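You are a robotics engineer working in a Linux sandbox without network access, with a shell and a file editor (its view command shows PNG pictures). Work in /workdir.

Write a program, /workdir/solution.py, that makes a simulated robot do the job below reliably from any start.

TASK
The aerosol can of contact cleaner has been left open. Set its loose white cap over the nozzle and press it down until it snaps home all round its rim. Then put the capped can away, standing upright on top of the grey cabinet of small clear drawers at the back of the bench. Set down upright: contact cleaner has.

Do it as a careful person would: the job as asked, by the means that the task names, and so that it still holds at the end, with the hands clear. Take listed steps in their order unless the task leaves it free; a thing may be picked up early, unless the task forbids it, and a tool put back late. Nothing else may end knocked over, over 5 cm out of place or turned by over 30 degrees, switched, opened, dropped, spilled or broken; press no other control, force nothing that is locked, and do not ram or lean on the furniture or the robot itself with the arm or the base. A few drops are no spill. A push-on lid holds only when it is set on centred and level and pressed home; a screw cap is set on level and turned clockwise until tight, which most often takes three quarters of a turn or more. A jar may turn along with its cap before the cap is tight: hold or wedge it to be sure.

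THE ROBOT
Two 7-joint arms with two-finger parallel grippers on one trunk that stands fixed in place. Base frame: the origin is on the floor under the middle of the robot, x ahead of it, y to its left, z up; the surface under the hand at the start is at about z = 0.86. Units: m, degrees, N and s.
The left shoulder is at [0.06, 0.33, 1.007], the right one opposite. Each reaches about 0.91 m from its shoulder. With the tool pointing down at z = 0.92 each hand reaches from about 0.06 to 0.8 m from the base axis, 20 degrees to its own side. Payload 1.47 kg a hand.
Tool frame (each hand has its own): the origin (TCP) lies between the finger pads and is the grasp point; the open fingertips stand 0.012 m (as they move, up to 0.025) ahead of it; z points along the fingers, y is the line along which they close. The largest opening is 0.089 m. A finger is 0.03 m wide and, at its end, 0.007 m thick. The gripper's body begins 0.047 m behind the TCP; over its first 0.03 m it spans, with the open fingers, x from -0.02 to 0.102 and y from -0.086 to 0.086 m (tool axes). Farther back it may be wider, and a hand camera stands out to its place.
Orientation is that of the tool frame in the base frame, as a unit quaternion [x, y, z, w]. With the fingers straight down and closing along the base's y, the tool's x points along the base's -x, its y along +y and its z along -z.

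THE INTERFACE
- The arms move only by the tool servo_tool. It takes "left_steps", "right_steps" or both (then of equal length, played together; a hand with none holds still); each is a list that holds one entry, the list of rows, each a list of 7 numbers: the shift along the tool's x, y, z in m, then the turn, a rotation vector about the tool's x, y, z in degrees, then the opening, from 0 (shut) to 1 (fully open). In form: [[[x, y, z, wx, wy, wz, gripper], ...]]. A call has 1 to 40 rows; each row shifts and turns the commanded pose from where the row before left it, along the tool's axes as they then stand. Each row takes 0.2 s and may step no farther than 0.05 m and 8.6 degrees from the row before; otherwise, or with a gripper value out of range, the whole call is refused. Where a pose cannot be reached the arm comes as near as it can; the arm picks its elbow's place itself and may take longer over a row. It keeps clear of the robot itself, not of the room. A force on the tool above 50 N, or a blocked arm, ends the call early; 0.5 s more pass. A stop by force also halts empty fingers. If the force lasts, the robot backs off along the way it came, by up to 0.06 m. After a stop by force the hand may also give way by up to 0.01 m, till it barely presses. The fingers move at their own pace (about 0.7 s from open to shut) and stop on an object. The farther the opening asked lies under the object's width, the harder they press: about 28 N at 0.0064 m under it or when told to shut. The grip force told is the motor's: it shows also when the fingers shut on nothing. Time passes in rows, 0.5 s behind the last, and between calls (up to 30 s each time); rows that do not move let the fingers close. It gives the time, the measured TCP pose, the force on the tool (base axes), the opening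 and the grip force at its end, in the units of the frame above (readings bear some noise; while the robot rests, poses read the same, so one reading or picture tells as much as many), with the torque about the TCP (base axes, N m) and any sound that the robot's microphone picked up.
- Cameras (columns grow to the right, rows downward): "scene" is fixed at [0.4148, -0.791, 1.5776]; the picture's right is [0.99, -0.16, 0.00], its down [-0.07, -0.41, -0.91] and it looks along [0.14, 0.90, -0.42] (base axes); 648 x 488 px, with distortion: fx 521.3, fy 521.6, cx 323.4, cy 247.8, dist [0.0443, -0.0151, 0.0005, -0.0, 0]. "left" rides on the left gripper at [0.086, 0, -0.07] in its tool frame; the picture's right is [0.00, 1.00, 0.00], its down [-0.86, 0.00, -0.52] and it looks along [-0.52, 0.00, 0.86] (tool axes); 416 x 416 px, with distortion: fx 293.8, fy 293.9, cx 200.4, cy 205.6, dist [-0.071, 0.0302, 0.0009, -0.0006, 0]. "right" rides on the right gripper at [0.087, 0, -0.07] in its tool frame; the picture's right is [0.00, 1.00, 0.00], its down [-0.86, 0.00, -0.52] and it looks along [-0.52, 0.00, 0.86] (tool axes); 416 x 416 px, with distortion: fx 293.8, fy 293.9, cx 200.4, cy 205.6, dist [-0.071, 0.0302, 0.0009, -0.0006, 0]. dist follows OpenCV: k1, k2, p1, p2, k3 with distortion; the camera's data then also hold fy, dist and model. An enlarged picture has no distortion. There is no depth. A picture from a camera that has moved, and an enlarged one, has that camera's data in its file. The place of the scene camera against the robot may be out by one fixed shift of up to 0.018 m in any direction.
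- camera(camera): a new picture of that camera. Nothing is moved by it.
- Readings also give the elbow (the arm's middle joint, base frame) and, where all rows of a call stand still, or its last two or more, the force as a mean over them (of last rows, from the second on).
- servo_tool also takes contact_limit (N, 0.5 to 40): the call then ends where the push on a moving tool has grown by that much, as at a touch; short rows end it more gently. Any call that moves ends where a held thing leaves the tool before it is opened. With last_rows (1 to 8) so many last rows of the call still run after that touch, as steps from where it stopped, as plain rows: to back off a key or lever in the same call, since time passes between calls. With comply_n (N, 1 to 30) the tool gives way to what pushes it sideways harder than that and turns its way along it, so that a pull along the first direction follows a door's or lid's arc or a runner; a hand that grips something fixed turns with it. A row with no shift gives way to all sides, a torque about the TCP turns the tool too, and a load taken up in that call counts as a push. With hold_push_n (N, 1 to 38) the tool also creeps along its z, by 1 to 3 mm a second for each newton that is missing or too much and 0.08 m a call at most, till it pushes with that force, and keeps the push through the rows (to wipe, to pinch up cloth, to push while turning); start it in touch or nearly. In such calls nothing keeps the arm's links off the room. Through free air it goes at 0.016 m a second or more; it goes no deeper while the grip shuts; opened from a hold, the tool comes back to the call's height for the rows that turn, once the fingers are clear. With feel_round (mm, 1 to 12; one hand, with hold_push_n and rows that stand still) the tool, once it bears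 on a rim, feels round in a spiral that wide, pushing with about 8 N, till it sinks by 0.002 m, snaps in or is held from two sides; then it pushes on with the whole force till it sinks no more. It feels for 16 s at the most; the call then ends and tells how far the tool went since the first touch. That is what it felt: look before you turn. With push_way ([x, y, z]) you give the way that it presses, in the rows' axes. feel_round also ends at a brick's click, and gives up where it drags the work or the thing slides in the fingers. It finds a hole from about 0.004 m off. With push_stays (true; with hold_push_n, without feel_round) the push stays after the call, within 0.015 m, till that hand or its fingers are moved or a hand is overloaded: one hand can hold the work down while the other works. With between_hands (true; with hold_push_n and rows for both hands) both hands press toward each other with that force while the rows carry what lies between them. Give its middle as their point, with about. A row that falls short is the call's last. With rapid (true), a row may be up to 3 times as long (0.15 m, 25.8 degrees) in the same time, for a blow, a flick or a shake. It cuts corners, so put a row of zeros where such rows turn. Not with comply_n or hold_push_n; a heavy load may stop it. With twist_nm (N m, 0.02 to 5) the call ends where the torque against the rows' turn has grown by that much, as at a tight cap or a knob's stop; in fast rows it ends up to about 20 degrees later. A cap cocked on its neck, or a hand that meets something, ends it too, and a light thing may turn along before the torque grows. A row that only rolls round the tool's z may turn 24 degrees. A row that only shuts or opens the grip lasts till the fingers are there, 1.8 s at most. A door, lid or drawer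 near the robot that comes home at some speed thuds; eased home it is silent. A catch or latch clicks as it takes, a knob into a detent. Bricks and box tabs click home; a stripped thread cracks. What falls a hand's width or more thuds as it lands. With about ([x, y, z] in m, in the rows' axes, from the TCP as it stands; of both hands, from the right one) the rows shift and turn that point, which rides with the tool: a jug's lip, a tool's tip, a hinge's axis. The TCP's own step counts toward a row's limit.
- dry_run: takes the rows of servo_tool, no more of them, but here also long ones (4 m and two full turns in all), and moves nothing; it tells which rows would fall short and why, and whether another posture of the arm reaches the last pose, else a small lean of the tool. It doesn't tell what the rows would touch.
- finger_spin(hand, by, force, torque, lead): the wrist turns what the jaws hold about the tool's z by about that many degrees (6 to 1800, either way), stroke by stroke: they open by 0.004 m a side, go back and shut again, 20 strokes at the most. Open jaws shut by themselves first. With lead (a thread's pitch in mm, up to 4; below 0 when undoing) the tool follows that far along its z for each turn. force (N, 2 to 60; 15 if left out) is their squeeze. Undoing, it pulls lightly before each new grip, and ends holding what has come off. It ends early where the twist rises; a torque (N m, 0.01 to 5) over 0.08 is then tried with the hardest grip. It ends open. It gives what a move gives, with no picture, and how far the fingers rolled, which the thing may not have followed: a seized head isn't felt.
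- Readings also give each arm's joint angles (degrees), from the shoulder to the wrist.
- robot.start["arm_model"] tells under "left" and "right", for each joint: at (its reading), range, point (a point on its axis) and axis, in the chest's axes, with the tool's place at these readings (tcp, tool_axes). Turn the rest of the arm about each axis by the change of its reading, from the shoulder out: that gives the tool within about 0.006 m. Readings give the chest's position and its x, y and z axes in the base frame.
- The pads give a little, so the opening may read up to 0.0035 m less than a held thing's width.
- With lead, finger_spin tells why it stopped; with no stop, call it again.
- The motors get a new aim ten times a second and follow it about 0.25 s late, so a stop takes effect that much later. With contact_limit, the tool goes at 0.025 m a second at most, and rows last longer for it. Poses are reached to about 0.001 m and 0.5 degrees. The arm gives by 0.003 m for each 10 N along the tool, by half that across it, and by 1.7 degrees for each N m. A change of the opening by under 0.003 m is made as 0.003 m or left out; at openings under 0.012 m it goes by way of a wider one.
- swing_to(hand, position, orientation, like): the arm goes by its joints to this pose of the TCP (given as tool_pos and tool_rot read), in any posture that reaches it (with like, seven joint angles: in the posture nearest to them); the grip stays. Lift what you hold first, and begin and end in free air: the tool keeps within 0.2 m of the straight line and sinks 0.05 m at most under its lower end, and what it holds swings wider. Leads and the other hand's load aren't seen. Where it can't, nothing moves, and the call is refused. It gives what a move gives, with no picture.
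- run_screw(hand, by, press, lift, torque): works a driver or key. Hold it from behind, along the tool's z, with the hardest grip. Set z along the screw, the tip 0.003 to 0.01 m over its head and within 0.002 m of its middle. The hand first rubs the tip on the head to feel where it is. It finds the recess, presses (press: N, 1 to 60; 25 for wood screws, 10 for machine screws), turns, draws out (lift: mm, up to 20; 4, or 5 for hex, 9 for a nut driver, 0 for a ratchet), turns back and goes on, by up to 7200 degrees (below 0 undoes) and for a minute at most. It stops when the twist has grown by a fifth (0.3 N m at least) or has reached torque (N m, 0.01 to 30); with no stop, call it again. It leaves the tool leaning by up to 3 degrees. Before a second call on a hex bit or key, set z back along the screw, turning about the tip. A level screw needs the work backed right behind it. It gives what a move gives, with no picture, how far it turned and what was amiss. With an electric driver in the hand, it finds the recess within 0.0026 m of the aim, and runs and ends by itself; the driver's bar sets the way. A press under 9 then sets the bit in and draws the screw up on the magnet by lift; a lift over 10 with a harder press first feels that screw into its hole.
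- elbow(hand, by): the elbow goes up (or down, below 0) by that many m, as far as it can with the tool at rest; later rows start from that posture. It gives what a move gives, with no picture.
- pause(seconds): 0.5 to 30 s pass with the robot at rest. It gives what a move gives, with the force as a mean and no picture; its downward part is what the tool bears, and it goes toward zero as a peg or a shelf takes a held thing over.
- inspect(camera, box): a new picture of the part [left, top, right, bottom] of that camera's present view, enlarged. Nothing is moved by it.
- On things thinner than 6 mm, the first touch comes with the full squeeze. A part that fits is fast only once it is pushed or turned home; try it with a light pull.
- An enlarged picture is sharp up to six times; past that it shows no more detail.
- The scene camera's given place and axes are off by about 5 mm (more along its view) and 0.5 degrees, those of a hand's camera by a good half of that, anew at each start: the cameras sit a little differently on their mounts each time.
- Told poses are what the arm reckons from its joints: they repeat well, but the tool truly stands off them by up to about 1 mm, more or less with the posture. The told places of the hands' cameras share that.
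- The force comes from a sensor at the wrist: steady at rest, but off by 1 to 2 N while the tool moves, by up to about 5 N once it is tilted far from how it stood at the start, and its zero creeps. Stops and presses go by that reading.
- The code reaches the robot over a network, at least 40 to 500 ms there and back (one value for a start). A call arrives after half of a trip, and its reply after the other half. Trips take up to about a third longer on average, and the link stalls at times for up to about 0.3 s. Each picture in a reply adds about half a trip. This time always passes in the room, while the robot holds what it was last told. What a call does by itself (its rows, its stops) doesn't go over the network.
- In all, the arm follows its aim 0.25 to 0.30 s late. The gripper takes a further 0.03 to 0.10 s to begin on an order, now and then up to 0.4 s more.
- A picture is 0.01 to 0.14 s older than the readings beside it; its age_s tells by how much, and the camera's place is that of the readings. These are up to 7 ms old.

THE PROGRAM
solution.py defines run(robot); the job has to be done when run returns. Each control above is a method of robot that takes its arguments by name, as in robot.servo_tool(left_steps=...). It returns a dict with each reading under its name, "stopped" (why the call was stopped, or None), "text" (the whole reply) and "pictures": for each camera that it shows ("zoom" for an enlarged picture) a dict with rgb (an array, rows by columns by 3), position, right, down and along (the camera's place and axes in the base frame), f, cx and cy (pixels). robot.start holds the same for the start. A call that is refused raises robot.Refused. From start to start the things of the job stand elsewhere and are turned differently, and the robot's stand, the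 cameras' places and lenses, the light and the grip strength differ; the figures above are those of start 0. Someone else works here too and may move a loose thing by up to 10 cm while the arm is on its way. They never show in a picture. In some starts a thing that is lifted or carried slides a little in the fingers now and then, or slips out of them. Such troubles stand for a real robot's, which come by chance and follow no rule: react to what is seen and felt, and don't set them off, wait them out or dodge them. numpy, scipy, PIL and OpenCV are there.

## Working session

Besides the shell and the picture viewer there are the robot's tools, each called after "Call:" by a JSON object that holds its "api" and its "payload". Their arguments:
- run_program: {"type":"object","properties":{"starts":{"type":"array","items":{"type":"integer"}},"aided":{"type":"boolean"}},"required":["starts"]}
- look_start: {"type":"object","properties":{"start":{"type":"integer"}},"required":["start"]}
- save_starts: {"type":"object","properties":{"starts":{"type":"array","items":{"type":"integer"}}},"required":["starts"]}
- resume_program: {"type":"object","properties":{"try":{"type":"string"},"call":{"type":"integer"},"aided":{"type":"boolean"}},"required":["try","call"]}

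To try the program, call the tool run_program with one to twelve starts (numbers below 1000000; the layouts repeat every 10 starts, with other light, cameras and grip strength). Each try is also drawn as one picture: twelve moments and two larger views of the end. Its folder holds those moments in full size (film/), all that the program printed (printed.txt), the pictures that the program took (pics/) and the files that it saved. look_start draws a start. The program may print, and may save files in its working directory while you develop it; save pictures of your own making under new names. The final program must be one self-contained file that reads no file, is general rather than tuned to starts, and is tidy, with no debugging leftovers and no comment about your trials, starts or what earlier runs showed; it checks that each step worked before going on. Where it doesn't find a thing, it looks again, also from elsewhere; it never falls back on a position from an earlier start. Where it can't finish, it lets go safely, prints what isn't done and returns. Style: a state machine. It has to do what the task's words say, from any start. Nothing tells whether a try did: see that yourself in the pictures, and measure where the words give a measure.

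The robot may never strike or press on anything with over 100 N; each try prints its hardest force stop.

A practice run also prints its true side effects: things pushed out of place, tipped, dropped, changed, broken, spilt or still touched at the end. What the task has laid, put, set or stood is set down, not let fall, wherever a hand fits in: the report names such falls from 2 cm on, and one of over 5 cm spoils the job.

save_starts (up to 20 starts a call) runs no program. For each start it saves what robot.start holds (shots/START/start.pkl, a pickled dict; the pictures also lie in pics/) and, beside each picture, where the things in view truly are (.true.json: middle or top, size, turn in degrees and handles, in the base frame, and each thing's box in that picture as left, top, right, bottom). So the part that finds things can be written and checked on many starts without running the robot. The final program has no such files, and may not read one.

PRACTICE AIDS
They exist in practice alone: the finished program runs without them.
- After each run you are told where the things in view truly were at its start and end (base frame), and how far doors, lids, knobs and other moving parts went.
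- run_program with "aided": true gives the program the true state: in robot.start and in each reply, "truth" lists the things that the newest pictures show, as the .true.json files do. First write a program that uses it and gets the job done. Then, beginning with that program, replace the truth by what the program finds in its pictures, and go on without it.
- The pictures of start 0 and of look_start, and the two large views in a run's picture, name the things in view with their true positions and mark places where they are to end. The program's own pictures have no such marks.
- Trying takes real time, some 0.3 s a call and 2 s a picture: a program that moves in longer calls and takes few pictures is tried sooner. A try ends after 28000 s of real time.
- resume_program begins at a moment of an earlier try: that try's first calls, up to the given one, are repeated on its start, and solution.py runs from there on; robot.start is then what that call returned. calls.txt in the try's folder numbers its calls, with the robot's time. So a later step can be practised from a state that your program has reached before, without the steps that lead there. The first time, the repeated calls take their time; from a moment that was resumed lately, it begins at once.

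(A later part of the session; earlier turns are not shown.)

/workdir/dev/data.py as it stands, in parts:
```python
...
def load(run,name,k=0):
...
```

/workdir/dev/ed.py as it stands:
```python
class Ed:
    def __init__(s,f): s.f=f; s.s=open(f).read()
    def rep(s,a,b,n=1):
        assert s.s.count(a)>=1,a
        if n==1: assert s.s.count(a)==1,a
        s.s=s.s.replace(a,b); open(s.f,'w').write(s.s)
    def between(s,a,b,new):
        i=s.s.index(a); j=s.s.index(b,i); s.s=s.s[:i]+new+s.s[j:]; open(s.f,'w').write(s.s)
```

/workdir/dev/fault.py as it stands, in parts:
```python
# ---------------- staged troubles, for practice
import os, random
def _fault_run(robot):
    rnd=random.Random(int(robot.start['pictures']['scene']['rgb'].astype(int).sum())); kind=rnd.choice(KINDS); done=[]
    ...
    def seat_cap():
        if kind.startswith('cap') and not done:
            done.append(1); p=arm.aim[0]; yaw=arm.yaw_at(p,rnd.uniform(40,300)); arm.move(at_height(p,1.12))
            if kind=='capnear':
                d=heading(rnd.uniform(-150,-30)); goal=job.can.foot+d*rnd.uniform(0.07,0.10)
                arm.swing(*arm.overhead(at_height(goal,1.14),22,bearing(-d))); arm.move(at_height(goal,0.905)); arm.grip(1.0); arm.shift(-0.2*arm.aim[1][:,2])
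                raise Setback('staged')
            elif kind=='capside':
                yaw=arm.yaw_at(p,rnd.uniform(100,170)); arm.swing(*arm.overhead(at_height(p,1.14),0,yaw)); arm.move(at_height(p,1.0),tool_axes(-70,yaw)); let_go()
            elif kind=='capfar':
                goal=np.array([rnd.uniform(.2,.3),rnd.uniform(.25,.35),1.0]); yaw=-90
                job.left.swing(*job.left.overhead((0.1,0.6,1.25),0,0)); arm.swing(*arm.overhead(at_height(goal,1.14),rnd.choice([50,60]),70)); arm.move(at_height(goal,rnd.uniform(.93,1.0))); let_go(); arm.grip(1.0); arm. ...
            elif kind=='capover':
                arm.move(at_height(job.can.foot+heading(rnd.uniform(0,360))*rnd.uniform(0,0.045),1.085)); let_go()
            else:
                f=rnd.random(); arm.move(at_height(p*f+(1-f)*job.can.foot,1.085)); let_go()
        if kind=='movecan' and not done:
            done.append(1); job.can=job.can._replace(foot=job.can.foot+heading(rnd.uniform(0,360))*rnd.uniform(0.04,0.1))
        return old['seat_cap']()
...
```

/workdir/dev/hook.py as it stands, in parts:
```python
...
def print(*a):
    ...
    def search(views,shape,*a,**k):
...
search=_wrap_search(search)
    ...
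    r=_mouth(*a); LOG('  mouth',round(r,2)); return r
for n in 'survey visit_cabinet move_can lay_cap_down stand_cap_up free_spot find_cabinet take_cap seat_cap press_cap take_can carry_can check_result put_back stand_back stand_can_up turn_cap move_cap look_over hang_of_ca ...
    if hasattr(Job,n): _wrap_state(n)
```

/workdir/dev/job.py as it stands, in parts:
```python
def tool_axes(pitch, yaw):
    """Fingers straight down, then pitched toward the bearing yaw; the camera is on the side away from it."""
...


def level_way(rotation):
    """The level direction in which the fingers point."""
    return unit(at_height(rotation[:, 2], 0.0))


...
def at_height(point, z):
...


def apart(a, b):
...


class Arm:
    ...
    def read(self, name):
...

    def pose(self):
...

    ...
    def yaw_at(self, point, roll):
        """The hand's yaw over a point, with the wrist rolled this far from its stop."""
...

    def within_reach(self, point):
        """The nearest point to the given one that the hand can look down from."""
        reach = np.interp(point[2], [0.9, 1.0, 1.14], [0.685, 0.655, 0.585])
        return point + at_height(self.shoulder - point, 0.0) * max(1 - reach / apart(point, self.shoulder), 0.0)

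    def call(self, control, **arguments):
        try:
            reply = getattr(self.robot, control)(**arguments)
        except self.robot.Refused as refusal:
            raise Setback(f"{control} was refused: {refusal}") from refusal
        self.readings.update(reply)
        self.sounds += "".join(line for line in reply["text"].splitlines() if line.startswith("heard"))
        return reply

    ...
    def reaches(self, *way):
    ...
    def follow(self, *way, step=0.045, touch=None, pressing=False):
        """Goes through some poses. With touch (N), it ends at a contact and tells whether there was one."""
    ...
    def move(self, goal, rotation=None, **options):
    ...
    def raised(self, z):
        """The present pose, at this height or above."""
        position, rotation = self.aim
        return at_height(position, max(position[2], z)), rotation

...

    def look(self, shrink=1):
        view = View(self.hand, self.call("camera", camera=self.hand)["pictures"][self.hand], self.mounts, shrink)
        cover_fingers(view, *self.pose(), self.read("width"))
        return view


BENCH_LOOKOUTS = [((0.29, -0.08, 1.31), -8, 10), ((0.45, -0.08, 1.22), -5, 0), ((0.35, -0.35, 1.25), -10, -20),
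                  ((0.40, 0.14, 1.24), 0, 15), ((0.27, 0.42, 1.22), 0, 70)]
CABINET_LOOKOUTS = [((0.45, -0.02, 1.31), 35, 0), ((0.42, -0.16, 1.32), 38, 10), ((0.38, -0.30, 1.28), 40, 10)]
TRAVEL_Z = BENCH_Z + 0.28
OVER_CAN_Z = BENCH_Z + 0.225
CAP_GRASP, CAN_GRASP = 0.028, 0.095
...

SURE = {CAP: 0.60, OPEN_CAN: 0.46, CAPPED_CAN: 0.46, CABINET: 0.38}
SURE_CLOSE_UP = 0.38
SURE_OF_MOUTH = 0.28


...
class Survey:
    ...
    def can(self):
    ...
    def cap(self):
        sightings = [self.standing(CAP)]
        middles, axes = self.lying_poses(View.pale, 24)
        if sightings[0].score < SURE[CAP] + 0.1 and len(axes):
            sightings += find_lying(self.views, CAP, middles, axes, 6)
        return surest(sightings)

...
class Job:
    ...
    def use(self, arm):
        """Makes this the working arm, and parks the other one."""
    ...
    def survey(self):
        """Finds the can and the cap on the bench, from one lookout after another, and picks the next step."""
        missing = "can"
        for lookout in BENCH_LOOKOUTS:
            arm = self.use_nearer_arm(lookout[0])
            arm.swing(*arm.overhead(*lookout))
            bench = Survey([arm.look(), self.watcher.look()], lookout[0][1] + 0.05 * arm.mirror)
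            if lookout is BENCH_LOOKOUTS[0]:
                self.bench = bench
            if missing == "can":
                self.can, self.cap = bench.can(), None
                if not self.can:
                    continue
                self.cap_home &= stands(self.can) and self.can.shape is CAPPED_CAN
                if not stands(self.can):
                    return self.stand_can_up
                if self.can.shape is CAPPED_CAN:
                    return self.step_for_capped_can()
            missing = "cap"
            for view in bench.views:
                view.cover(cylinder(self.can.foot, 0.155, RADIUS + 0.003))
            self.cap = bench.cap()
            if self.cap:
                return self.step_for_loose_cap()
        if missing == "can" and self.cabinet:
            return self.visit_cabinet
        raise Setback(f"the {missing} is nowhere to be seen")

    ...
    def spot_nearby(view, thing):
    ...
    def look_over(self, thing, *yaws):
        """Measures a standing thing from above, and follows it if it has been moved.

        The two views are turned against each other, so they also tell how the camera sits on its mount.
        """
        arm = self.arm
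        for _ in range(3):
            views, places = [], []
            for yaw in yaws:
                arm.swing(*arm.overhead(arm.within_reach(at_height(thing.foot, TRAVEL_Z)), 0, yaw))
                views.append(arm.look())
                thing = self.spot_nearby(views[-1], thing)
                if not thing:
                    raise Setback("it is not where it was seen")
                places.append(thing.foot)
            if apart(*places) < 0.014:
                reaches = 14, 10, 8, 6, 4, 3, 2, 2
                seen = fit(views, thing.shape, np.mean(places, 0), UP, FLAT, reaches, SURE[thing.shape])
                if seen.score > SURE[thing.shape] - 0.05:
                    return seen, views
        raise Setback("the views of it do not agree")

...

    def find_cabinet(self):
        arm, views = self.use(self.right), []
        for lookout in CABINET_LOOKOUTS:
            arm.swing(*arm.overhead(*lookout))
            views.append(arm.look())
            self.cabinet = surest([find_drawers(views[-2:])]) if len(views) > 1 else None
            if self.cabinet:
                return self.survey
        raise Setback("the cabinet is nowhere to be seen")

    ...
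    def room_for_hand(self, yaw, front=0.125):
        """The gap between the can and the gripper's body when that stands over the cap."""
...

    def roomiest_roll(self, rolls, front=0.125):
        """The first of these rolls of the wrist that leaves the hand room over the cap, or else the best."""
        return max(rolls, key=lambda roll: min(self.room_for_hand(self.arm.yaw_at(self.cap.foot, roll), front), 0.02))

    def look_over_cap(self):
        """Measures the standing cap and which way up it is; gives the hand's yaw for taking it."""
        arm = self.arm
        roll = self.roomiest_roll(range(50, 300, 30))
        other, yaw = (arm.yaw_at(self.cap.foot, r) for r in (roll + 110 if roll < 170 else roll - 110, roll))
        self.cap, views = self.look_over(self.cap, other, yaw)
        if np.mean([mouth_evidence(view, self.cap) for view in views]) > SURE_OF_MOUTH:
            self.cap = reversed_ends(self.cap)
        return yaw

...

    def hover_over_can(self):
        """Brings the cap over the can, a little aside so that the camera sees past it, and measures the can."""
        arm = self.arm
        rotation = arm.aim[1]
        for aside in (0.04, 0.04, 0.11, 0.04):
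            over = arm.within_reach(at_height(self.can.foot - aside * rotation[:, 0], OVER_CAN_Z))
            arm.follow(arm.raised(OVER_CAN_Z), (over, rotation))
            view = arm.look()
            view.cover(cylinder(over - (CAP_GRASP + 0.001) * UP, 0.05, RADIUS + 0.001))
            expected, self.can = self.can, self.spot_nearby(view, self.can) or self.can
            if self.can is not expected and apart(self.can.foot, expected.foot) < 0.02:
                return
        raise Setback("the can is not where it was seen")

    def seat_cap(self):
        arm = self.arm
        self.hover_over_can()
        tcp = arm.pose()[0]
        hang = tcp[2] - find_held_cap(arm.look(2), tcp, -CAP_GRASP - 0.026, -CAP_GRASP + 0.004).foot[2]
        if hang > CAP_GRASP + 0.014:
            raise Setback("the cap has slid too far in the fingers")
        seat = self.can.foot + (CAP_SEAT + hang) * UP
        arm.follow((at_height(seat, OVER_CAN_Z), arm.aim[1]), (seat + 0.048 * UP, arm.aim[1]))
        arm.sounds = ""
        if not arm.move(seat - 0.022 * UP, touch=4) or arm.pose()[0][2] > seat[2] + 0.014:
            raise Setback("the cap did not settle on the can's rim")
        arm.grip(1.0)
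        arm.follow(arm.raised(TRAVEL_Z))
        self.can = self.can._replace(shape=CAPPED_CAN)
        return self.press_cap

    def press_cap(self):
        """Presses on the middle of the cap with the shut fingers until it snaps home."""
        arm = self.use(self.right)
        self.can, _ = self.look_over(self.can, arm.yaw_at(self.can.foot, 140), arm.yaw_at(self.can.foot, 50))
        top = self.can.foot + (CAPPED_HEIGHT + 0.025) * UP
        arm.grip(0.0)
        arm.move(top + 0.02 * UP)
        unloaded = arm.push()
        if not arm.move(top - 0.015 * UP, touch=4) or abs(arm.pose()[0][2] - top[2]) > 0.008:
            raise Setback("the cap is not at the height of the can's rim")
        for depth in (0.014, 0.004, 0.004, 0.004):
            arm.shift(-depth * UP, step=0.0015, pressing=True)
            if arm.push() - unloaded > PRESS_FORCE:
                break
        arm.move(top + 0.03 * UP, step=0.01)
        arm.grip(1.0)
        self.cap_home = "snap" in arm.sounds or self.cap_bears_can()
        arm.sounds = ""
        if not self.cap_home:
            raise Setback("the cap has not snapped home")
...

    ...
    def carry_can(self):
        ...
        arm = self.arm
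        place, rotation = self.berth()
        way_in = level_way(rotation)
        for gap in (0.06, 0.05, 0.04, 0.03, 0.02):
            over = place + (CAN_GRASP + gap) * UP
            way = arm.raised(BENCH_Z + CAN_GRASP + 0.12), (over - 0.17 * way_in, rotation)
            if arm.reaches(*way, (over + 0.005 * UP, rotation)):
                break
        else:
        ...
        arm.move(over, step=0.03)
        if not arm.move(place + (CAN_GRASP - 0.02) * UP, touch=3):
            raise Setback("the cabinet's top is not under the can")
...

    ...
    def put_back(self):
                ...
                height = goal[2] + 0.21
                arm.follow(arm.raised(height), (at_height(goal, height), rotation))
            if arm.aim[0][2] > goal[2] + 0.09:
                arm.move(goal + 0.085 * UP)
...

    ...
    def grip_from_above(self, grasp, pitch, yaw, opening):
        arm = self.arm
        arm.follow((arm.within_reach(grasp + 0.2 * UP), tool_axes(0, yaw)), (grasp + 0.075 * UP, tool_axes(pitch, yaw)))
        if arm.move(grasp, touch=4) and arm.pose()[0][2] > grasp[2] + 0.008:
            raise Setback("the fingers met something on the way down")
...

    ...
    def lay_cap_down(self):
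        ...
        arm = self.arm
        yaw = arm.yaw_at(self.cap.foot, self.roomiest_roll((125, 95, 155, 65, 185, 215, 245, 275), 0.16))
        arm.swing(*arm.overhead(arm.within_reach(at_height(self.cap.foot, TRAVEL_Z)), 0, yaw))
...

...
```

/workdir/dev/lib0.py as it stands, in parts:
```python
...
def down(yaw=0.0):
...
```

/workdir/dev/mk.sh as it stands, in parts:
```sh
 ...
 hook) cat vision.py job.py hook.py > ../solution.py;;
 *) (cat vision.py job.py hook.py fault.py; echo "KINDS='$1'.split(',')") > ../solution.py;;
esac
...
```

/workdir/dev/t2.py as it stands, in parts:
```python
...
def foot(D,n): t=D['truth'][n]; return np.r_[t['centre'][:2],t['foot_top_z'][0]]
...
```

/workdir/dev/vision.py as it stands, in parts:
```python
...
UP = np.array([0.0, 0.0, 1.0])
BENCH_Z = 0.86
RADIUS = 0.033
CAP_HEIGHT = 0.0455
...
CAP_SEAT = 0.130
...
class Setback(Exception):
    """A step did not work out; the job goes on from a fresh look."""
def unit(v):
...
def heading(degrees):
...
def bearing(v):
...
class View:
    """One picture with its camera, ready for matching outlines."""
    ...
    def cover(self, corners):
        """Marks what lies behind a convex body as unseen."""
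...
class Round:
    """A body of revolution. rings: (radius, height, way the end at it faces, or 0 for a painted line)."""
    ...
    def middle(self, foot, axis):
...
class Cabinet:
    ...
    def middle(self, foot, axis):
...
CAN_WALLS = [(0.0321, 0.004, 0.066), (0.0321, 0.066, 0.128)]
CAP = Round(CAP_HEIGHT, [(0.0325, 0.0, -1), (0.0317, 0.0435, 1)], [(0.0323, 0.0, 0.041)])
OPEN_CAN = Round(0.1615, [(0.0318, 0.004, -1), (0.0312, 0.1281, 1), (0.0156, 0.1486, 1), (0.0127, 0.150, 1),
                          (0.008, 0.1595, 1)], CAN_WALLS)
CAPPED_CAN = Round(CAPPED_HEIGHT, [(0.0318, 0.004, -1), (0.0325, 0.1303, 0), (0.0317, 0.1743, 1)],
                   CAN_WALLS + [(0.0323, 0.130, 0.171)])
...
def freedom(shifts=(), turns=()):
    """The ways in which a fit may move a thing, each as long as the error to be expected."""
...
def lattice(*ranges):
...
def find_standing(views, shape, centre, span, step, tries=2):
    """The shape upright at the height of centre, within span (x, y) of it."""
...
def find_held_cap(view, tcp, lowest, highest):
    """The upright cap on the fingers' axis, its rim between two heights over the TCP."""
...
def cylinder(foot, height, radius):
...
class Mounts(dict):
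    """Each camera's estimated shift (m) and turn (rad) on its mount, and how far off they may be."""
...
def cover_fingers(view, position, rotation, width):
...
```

View /workdir/view/a.png

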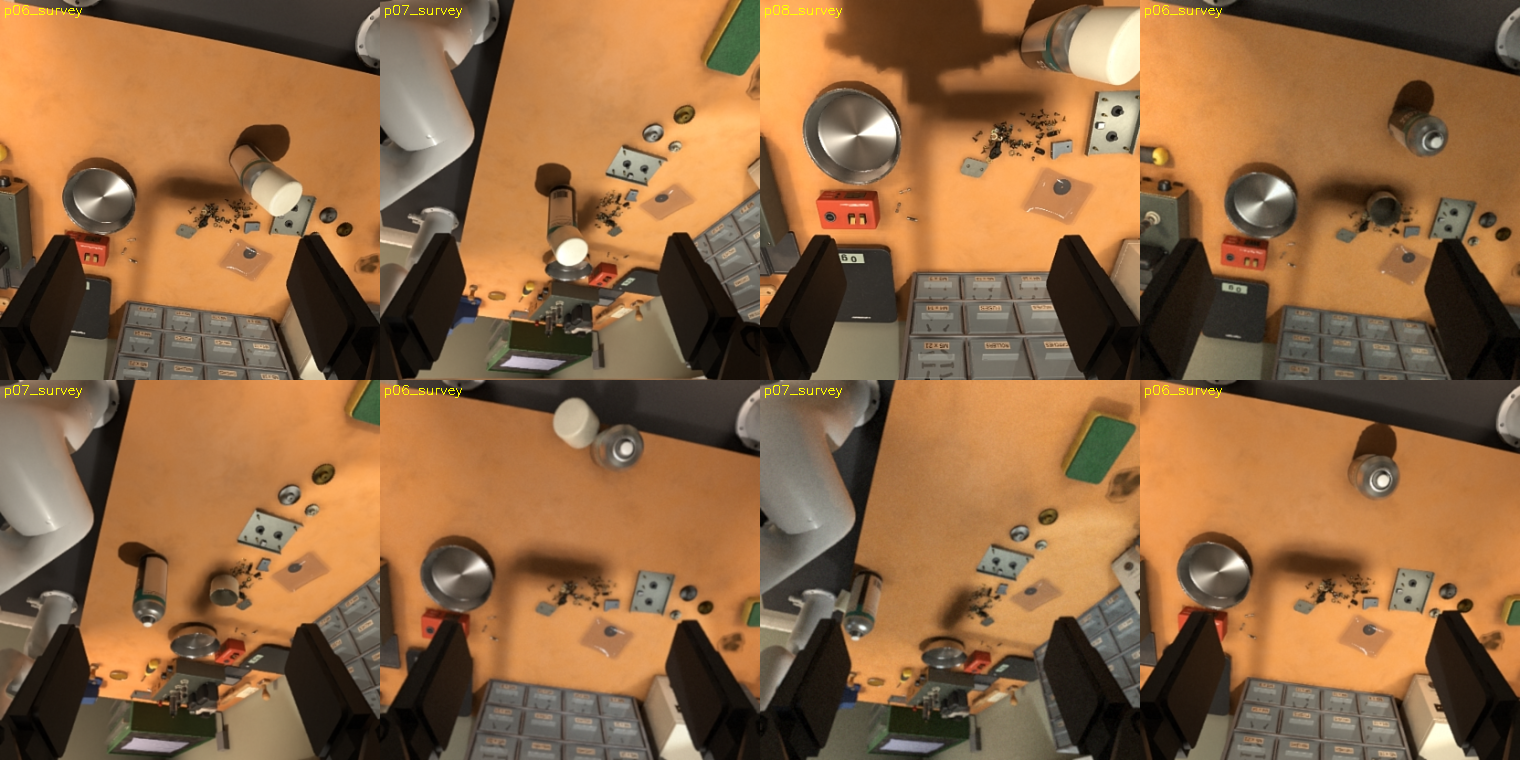

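```bash
cd /workdir/dev; python - <<'E'
from ed import Ed
e=Ed('job.py'); rep,between=e.rep,e.between
between('    def within_reach','    def call(','''    def within_reach(self, goal, rotation=DOWN):
        """The goal, drawn toward the shoulder as far as the arm's length requires."""
        wrist = goal - 0.27 * rotation[:, 2] - self.shoulder
        excess = np.linalg.norm(wrist[:2]) - np.sqrt(0.705 ** 2 - wrist[2] ** 2)
        return goal - max(excess, 0.0) * unit(at_height(wrist, 0.0))

''')
rep('''def level_way(rotation):''','''DOWN = tool_axes(0, 0)


def level_way(rotation):''')
rep('''        return at_height(position, max(position[2], z)), rotation''','''        return self.within_reach(at_height(position, max(position[2], z)), rotation), rotation''')
between('    def look(self','\n\nBENCH_LOOKOUTS','''    def look(self, shrink=1):
        self.call("camera", camera=self.hand)
        return self.last_view(shrink)

    def last_view(self, shrink):
        view = View(self.hand, self.readings["pictures"][self.hand], self.mounts, shrink)
        cover_fingers(view, *self.pose(), self.read("width"))
        return view
''')
rep('CAP: 0.60,','CAP: 0.50,')
rep('SURE[CAP] + 0.1 and','SURE[CAP] + 0.2 and')
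rep("FLAT, reaches, SURE[thing.shape])","FLAT, reaches, SURE[thing.shape] + 0.05)")
rep('''        self.use(self.right)
        yaw = self.look_over_cap()''','''        self.measure_can()
        yaw = self.look_over_cap()''')
rep('''    def find_cabinet(self):''','''    def measure_can(self):
        arm = self.use(self.right)
        self.can, _ = self.look_over(self.can, arm.yaw_at(self.can.foot, 160), arm.yaw_at(self.can.foot, 50))

    def find_cabinet(self):''')
rep('''        arm = self.use(self.right)
        self.can, _ = self.look_over(self.can, arm.yaw_at(self.can.foot, 140), arm.yaw_at(self.can.foot, 50))
''','''        self.measure_can()
        arm = self.arm
''')
between('    def hover_over_can','        arm.sounds = ""\n        if not arm.move(seat','''    def look_past_cap(self, aside):
        """Brings the held cap over the can, or this far beyond it, and looks down."""
        arm = self.arm
        rotation = tool_axes(0, bearing(-arm.aim[1][:, 0]))
        over = arm.within_reach(at_height(self.can.foot - aside * rotation[:, 0], OVER_CAN_Z))
        arm.follow(arm.raised(OVER_CAN_Z), (over, rotation))
        view = arm.look()
        view.cover(cylinder(over - (CAP_GRASP + 0.001) * UP, 0.05, RADIUS + 0.001))
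        return view

    def hover_over_can(self):
        """Makes sure that the can is under the cap; if it has been moved, finds it anew."""
        seen = find_standing([self.look_past_cap(0.0)], OPEN_CAN, self.can.foot, (0.03, 0.03), 0.002)[0]
        if seen.score > SURE_HALF_HIDDEN and apart(seen.foot, self.can.foot) < 0.003:
            return
        for aside in (0.05, 0.05, 0.12, 0.05):
            expected = self.can
            self.can = self.spot_nearby(self.look_past_cap(aside), expected) or expected
            if self.can is not expected and apart(self.can.foot, expected.foot) < 0.02:
                return
        raise Setback("the can is not where it was seen")

    def seat_cap(self):
        arm = self.arm
        self.hover_over_can()
        tcp = arm.pose()[0]
        hang = tcp[2] - find_held_cap(arm.last_view(2), tcp, -CAP_GRASP - 0.026, -CAP_GRASP + 0.004).foot[2]
        seat = self.can.foot + (CAP_SEAT + hang) * UP
        if apart(seat, arm.aim[0]) > 0.001:
            arm.move(at_height(seat, OVER_CAN_Z))
''')
rep('SURE_CLOSE_UP = 0.38\n','SURE_CLOSE_UP = 0.38\nSURE_HALF_HIDDEN = 0.26\n')
between('        for gap in (0.06','        if not arm.move(place + (CAN_GRASP - 0.02)','''        heights = place[2] + CAN_GRASP + np.arange(0.10, 0.015, -0.01)
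        ceiling = next((z for z in heights if arm.reaches(*way_to(z), (at_height(place, z + 0.005), rotation))), None)
        if ceiling is None:
            raise Setback("the cabinet's top is out of reach")
        arm.follow(*way_to(min(ceiling, place[2] + CAN_GRASP + 0.06)))
        tcp = arm.pose()[0]
        hang = CAP_SEAT + tcp[2] - find_held_cap(arm.look(3), tcp, -0.035, CAP_SEAT - CAN_GRASP + 0.008).foot[2]
        if ceiling - hang < place[2] + 0.012:
            raise Setback("the can has slid too far in the fingers")
        height = min(ceiling, place[2] + hang + 0.06)
        arm.follow(arm.raised(height), (at_height(place, height), rotation), step=0.03)
''')
rep('''        way_in = level_way(rotation)
        heights''','''        way_in = level_way(rotation)

        def way_to(z):
            return arm.raised(BENCH_Z + CAN_GRASP + 0.12), (at_height(place - 0.17 * way_in, z), rotation)

        heights''')
between('    def roomiest_roll','    def look_over_cap','''    def roomiest_roll(self, front=0.125):
        """The least roll of the wrist that leaves the hand room over the cap, or else the best there is."""
        return max(range(50, 300, 30),
                   key=lambda roll: min(self.room_for_hand(self.arm.yaw_at(self.cap.foot, roll), front), 0.02))

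''')
rep('self.roomiest_roll(range(50, 300, 30))','self.roomiest_roll()',0)
rep('self.roomiest_roll((125, 95, 155, 65, 185, 215, 245, 275), 0.16)','self.roomiest_roll(0.16)')
rep('''        arm.follow((arm.within_reach(grasp + 0.2 * UP), tool_axes(0, yaw)), (grasp + 0.075 * UP, tool_axes(pitch, yaw)))
''','''        rotation = tool_axes(pitch, yaw)
        if apart(arm.within_reach(grasp + 0.075 * UP, rotation), grasp) > 0.005:
            rotation = tool_axes(0, yaw)
        arm.follow((arm.within_reach(grasp + 0.2 * UP), tool_axes(0, yaw)), (grasp + 0.075 * UP, rotation))
''')
rep('''                arm.follow(arm.raised(height), (at_height(goal, height), rotation))
''','''                arm.follow(arm.raised(height), (arm.within_reach(at_height(goal, height), rotation), rotation))
''')
# crooked cap
rep('''                if not self.can:
                    continue
''','''                if not self.can:
                    continue
                self.cap = self.can.shape is CAN_BODY and find_perched_cap(bench.views, self.can) or None
                if self.cap:
                    return self.lift_perched_cap
''') if 0 else None
e=Ed('fault.py')
e.rep("rnd.uniform(0,0.045),1.085","rnd.uniform(0,OFF),1.085")
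e.rep("import os, random","import os, random\nOFF=0.004")
e.rep("d=heading(rnd.uniform(-150,-30))","d=heading(rnd.uniform(-100,-30))")
e=Ed('hook.py'); e.rep("'survey visit_cabinet","'survey lift_crooked_cap visit_cabinet")
E
grep -n "last_view\|readings" job.py | head -20
cat > t8.py <<'E'
from t2 import *
def ld(run,n): return pickle.load(open(glob.glob(f'/workdir/runs/{run}/p{n:02d}_*.pkl')[0],'rb'))
def V(D,sh=1):
    m=Mounts(); m.update(D.get('mount',{})); return view(D,D.get('cam','right'),m,sh)
if __name__=='__main__':
  BODY=Round(0.13,[(0.0318,0.004,-1)],CAN_WALLS)
  for run,ns in (('014_start39',(6,7)),('014_start39',(8,9)),('014_start39',(1,2)),('013_start33',(13,14))):
    Ds=[ld(run,n) for n in ns]; vs=[V(D) for D in Ds]; vs[1].mount=vs[0].mount; t=Ds[0]['truth']
    o=[]
    for sh in(BODY,OPEN_CAN,CAPPED_CAN):
        r=find_standing(vs,sh,np.array([.42,-.03,.86]),(.3,.48),.006,4); o.append(f'{r[0].foot[:2]} {r[0].score:.2f} {r[1].score:.2f}')
    F=foot(Ds[0],CANN); P=lattice([10,20,30,40],np.arange(0,360,20),[0.008,0.016,0.024,0.032],[0.143,0.15,0.157])
    h=heading(P[:,1]); ax=h*np.sin(np.radians(P[:,:1]))+UP*np.cos(np.radians(P[:,:1])); mid=F+h*P[:,2:3]+UP*P[:,3:]
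    r=search(vs,CAP,mid-ax*CAP_HEIGHT/2,ax,freedom(0.005*np.eye(3),0.15*np.eye(3)[:2]),3)
    print(run,*o,'|',CAP.middle(r[0].foot,r[0].axis),np.degrees(np.arccos(r[0].axis[2])).round(),[round(s.score,2) for s in r],t['lid']['centre'],t['lid']['tilt'])
E
python t8.py
```

```text
37:        self.readings = dict(robot.start)
44:        return self.readings[f"{self.hand}_{name}"]
85:        self.readings.update(reply)
175:        return self.last_view(shrink)
177:    def last_view(self, shrink):
178:        view = View(self.hand, self.readings["pictures"][self.hand], self.mounts, shrink)
460:        hang = tcp[2] - find_held_cap(arm.last_view(2), tcp, -CAP_GRASP - 0.026, -CAP_GRASP + 0.004).foot[2]
014_start39 [0.354 0.064] 0.73 0.73 [ 0.446 -0.237] 0.30 0.28 [0.354 0.06 ] 0.45 0.34 | [0.359 0.082 1.01 ] 27.0 [np.float64(0.78), np.float64(0.76), np.float64(0.27)] [0.359, 0.08, 1.012] 29
014_start39 [0.352 0.064] 0.70 0.69 [ 0.455 -0.377] 0.33 0.28 [0.353 0.059] 0.42 0.32 | [0.358 0.083 1.011] 27.0 [np.float64(0.76), np.float64(0.58), np.float64(0.36)] [0.359, 0.08, 1.012] 29
014_start39 [0.353 0.064] 0.72 0.72 [0.352 0.061] 0.64 0.48 [0.354 0.061] 0.44 0.42 | [0.348 0.054 1.002] 19.0 [np.float64(0.39), np.float64(0.38), np.float64(0.34)] [0.29, -0.12, 0.883] 0
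013_start33 [0.394 0.057] 0.63 0.39 [0.425 0.   ] 0.30 0.29 [0.393 0.06 ] 0.69 0.66 | [0.392 0.061 1.014] 2.0 [np.float64(0.75), np.float64(0.67), np.float64(0.52)] [0.394, 0.059, 1.013] 0
```

```bash
cd /workdir; ls; ls dev; wc -l dev/job.py dev/vision.py; grep -n "def \|^class " dev/job.py; cat dev/mk.sh
```

```text
dev
pics
runs
shots
solution.py
start0
view
ba.pkl
col.py
data.py
e1.py
e2.py
e3.py
e4.py
e5.py
e6.py
e7.py
ed.py
fault.py
grid.py
hook.py
job.py
job_v1.py
k1.py
k2.py
k3.py
k4.py
k5.py
k6.py
k7.py
kin.py
lib0.py
mk.sh
mont.py
pk.py
prof.py
quiet.py
slide.py
slide2.py
sm.sh
sum.sh
t1.py
t2.py
t3.py
t4.py
t5.py
t6.py
t7.py
t8.py
tri.py
vision.py
vision_v1.py
  736 dev/job.py
  374 dev/vision.py
 1110 total
3:def tool_axes(pitch, yaw):
11:def level_way(rotation):
16:def wrapped(degrees):
20:def at_height(point, z):
24:def apart(a, b):
28:class Arm:
33:    def __init__(self, robot, hand, mounts):
43:    def read(self, name):
46:    def pose(self):
49:    def push(self):
53:    def overhead(self, goal, pitch, yaw):
62:    def from_the_side(self, goal, slope, veer=0.0):
70:    def yaw_at(self, point, roll):
74:    def within_reach(self, goal, rotation=DOWN):
80:    def call(self, control, **arguments):
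89:    def holds(self):
92:    def check_load(self):
98:    def check_arrival(self):
105:    def rows(self, way, step, turn):
118:    def reaches(self, *way):
122:    def follow(self, *way, step=0.045, touch=None, pressing=False):
140:    def move(self, goal, rotation=None, **options):
143:    def shift(self, by, **options):
146:    def raised(self, z):
151:    def swing(self, goal, rotation, posture):
159:    def park(self):
163:    def grip(self, opening):
167:    def take(self, opening):
173:    def look(self, shrink=1):
177:    def last_view(self, shrink):
201:def surest(sightings):
206:def stands(thing):
210:def reversed_ends(thing):
214:class Survey:
219:    def __init__(self, views, y):
222:    def standing(self, shape):
225:    def lying_poses(self, colour, turn):
232:    def can(self):
241:    def cap(self):
248:    def clearance(self, start, end):
256:class Job:
259:    def __init__(self, robot):
268:    def run(self):
287:    def use(self, arm):
294:    def use_nearer_arm(self, point):
299:    def survey(self):
327:    def out_of_reach(self, thing):
330:    def step_for_capped_can(self):
337:    def step_for_loose_cap(self):
345:    def spot_nearby(view, thing):
349:    def look_over(self, thing, *yaws):
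371:    def look_closely(self, thing):
378:    def measure_can(self):
382:    def find_cabinet(self):
394:    def room_for_hand(self, yaw, front=0.125):
399:    def roomiest_roll(self, front=0.125):
404:    def look_over_cap(self):
414:    def grip_cap(self):
424:    def take_cap(self):
434:    def look_past_cap(self, aside):
444:    def hover_over_can(self):
456:    def seat_cap(self):
472:    def press_cap(self):
495:    def cap_bears_can(self):
513:    def grip_can(self):
518:        def room(pose):
539:    def take_can(self):
544:    def berth(self):
550:    def carry_can(self):
556:        def way_to(z):
576:    def visit_cabinet(self):
584:    def check_result(self):
597:    def put_back(self):
614:    def stand_back(self):
626:    def free_spot(self, height, slope, other):
628:        def room(pose):
637:    def bring(self, goal, rotation, posture, other):
652:    def move_can(self):
659:    def move_cap(self):
673:    def refine_lying(views, thing):
681:    def measure_lying(self, thing):
690:    def grip_from_above(self, grasp, pitch, yaw, opening):
700:    def stand_can_up(self):
707:    def quarter_turn(self, grasp, yaw):
716:    def lay_cap_down(self):
723:    def stand_cap_up(self):
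735:def run(robot):
#!/bin/bash
cd /workdir/dev
case $1 in
 final) cat vision.py job.py > ../solution.py;;
 hook) cat vision.py job.py hook.py > ../solution.py;;
 *) (cat vision.py job.py hook.py fault.py; echo "KINDS='$1'.split(',')") > ../solution.py;;
esac
python -c "import ast;ast.parse(open('../solution.py').read())"
```

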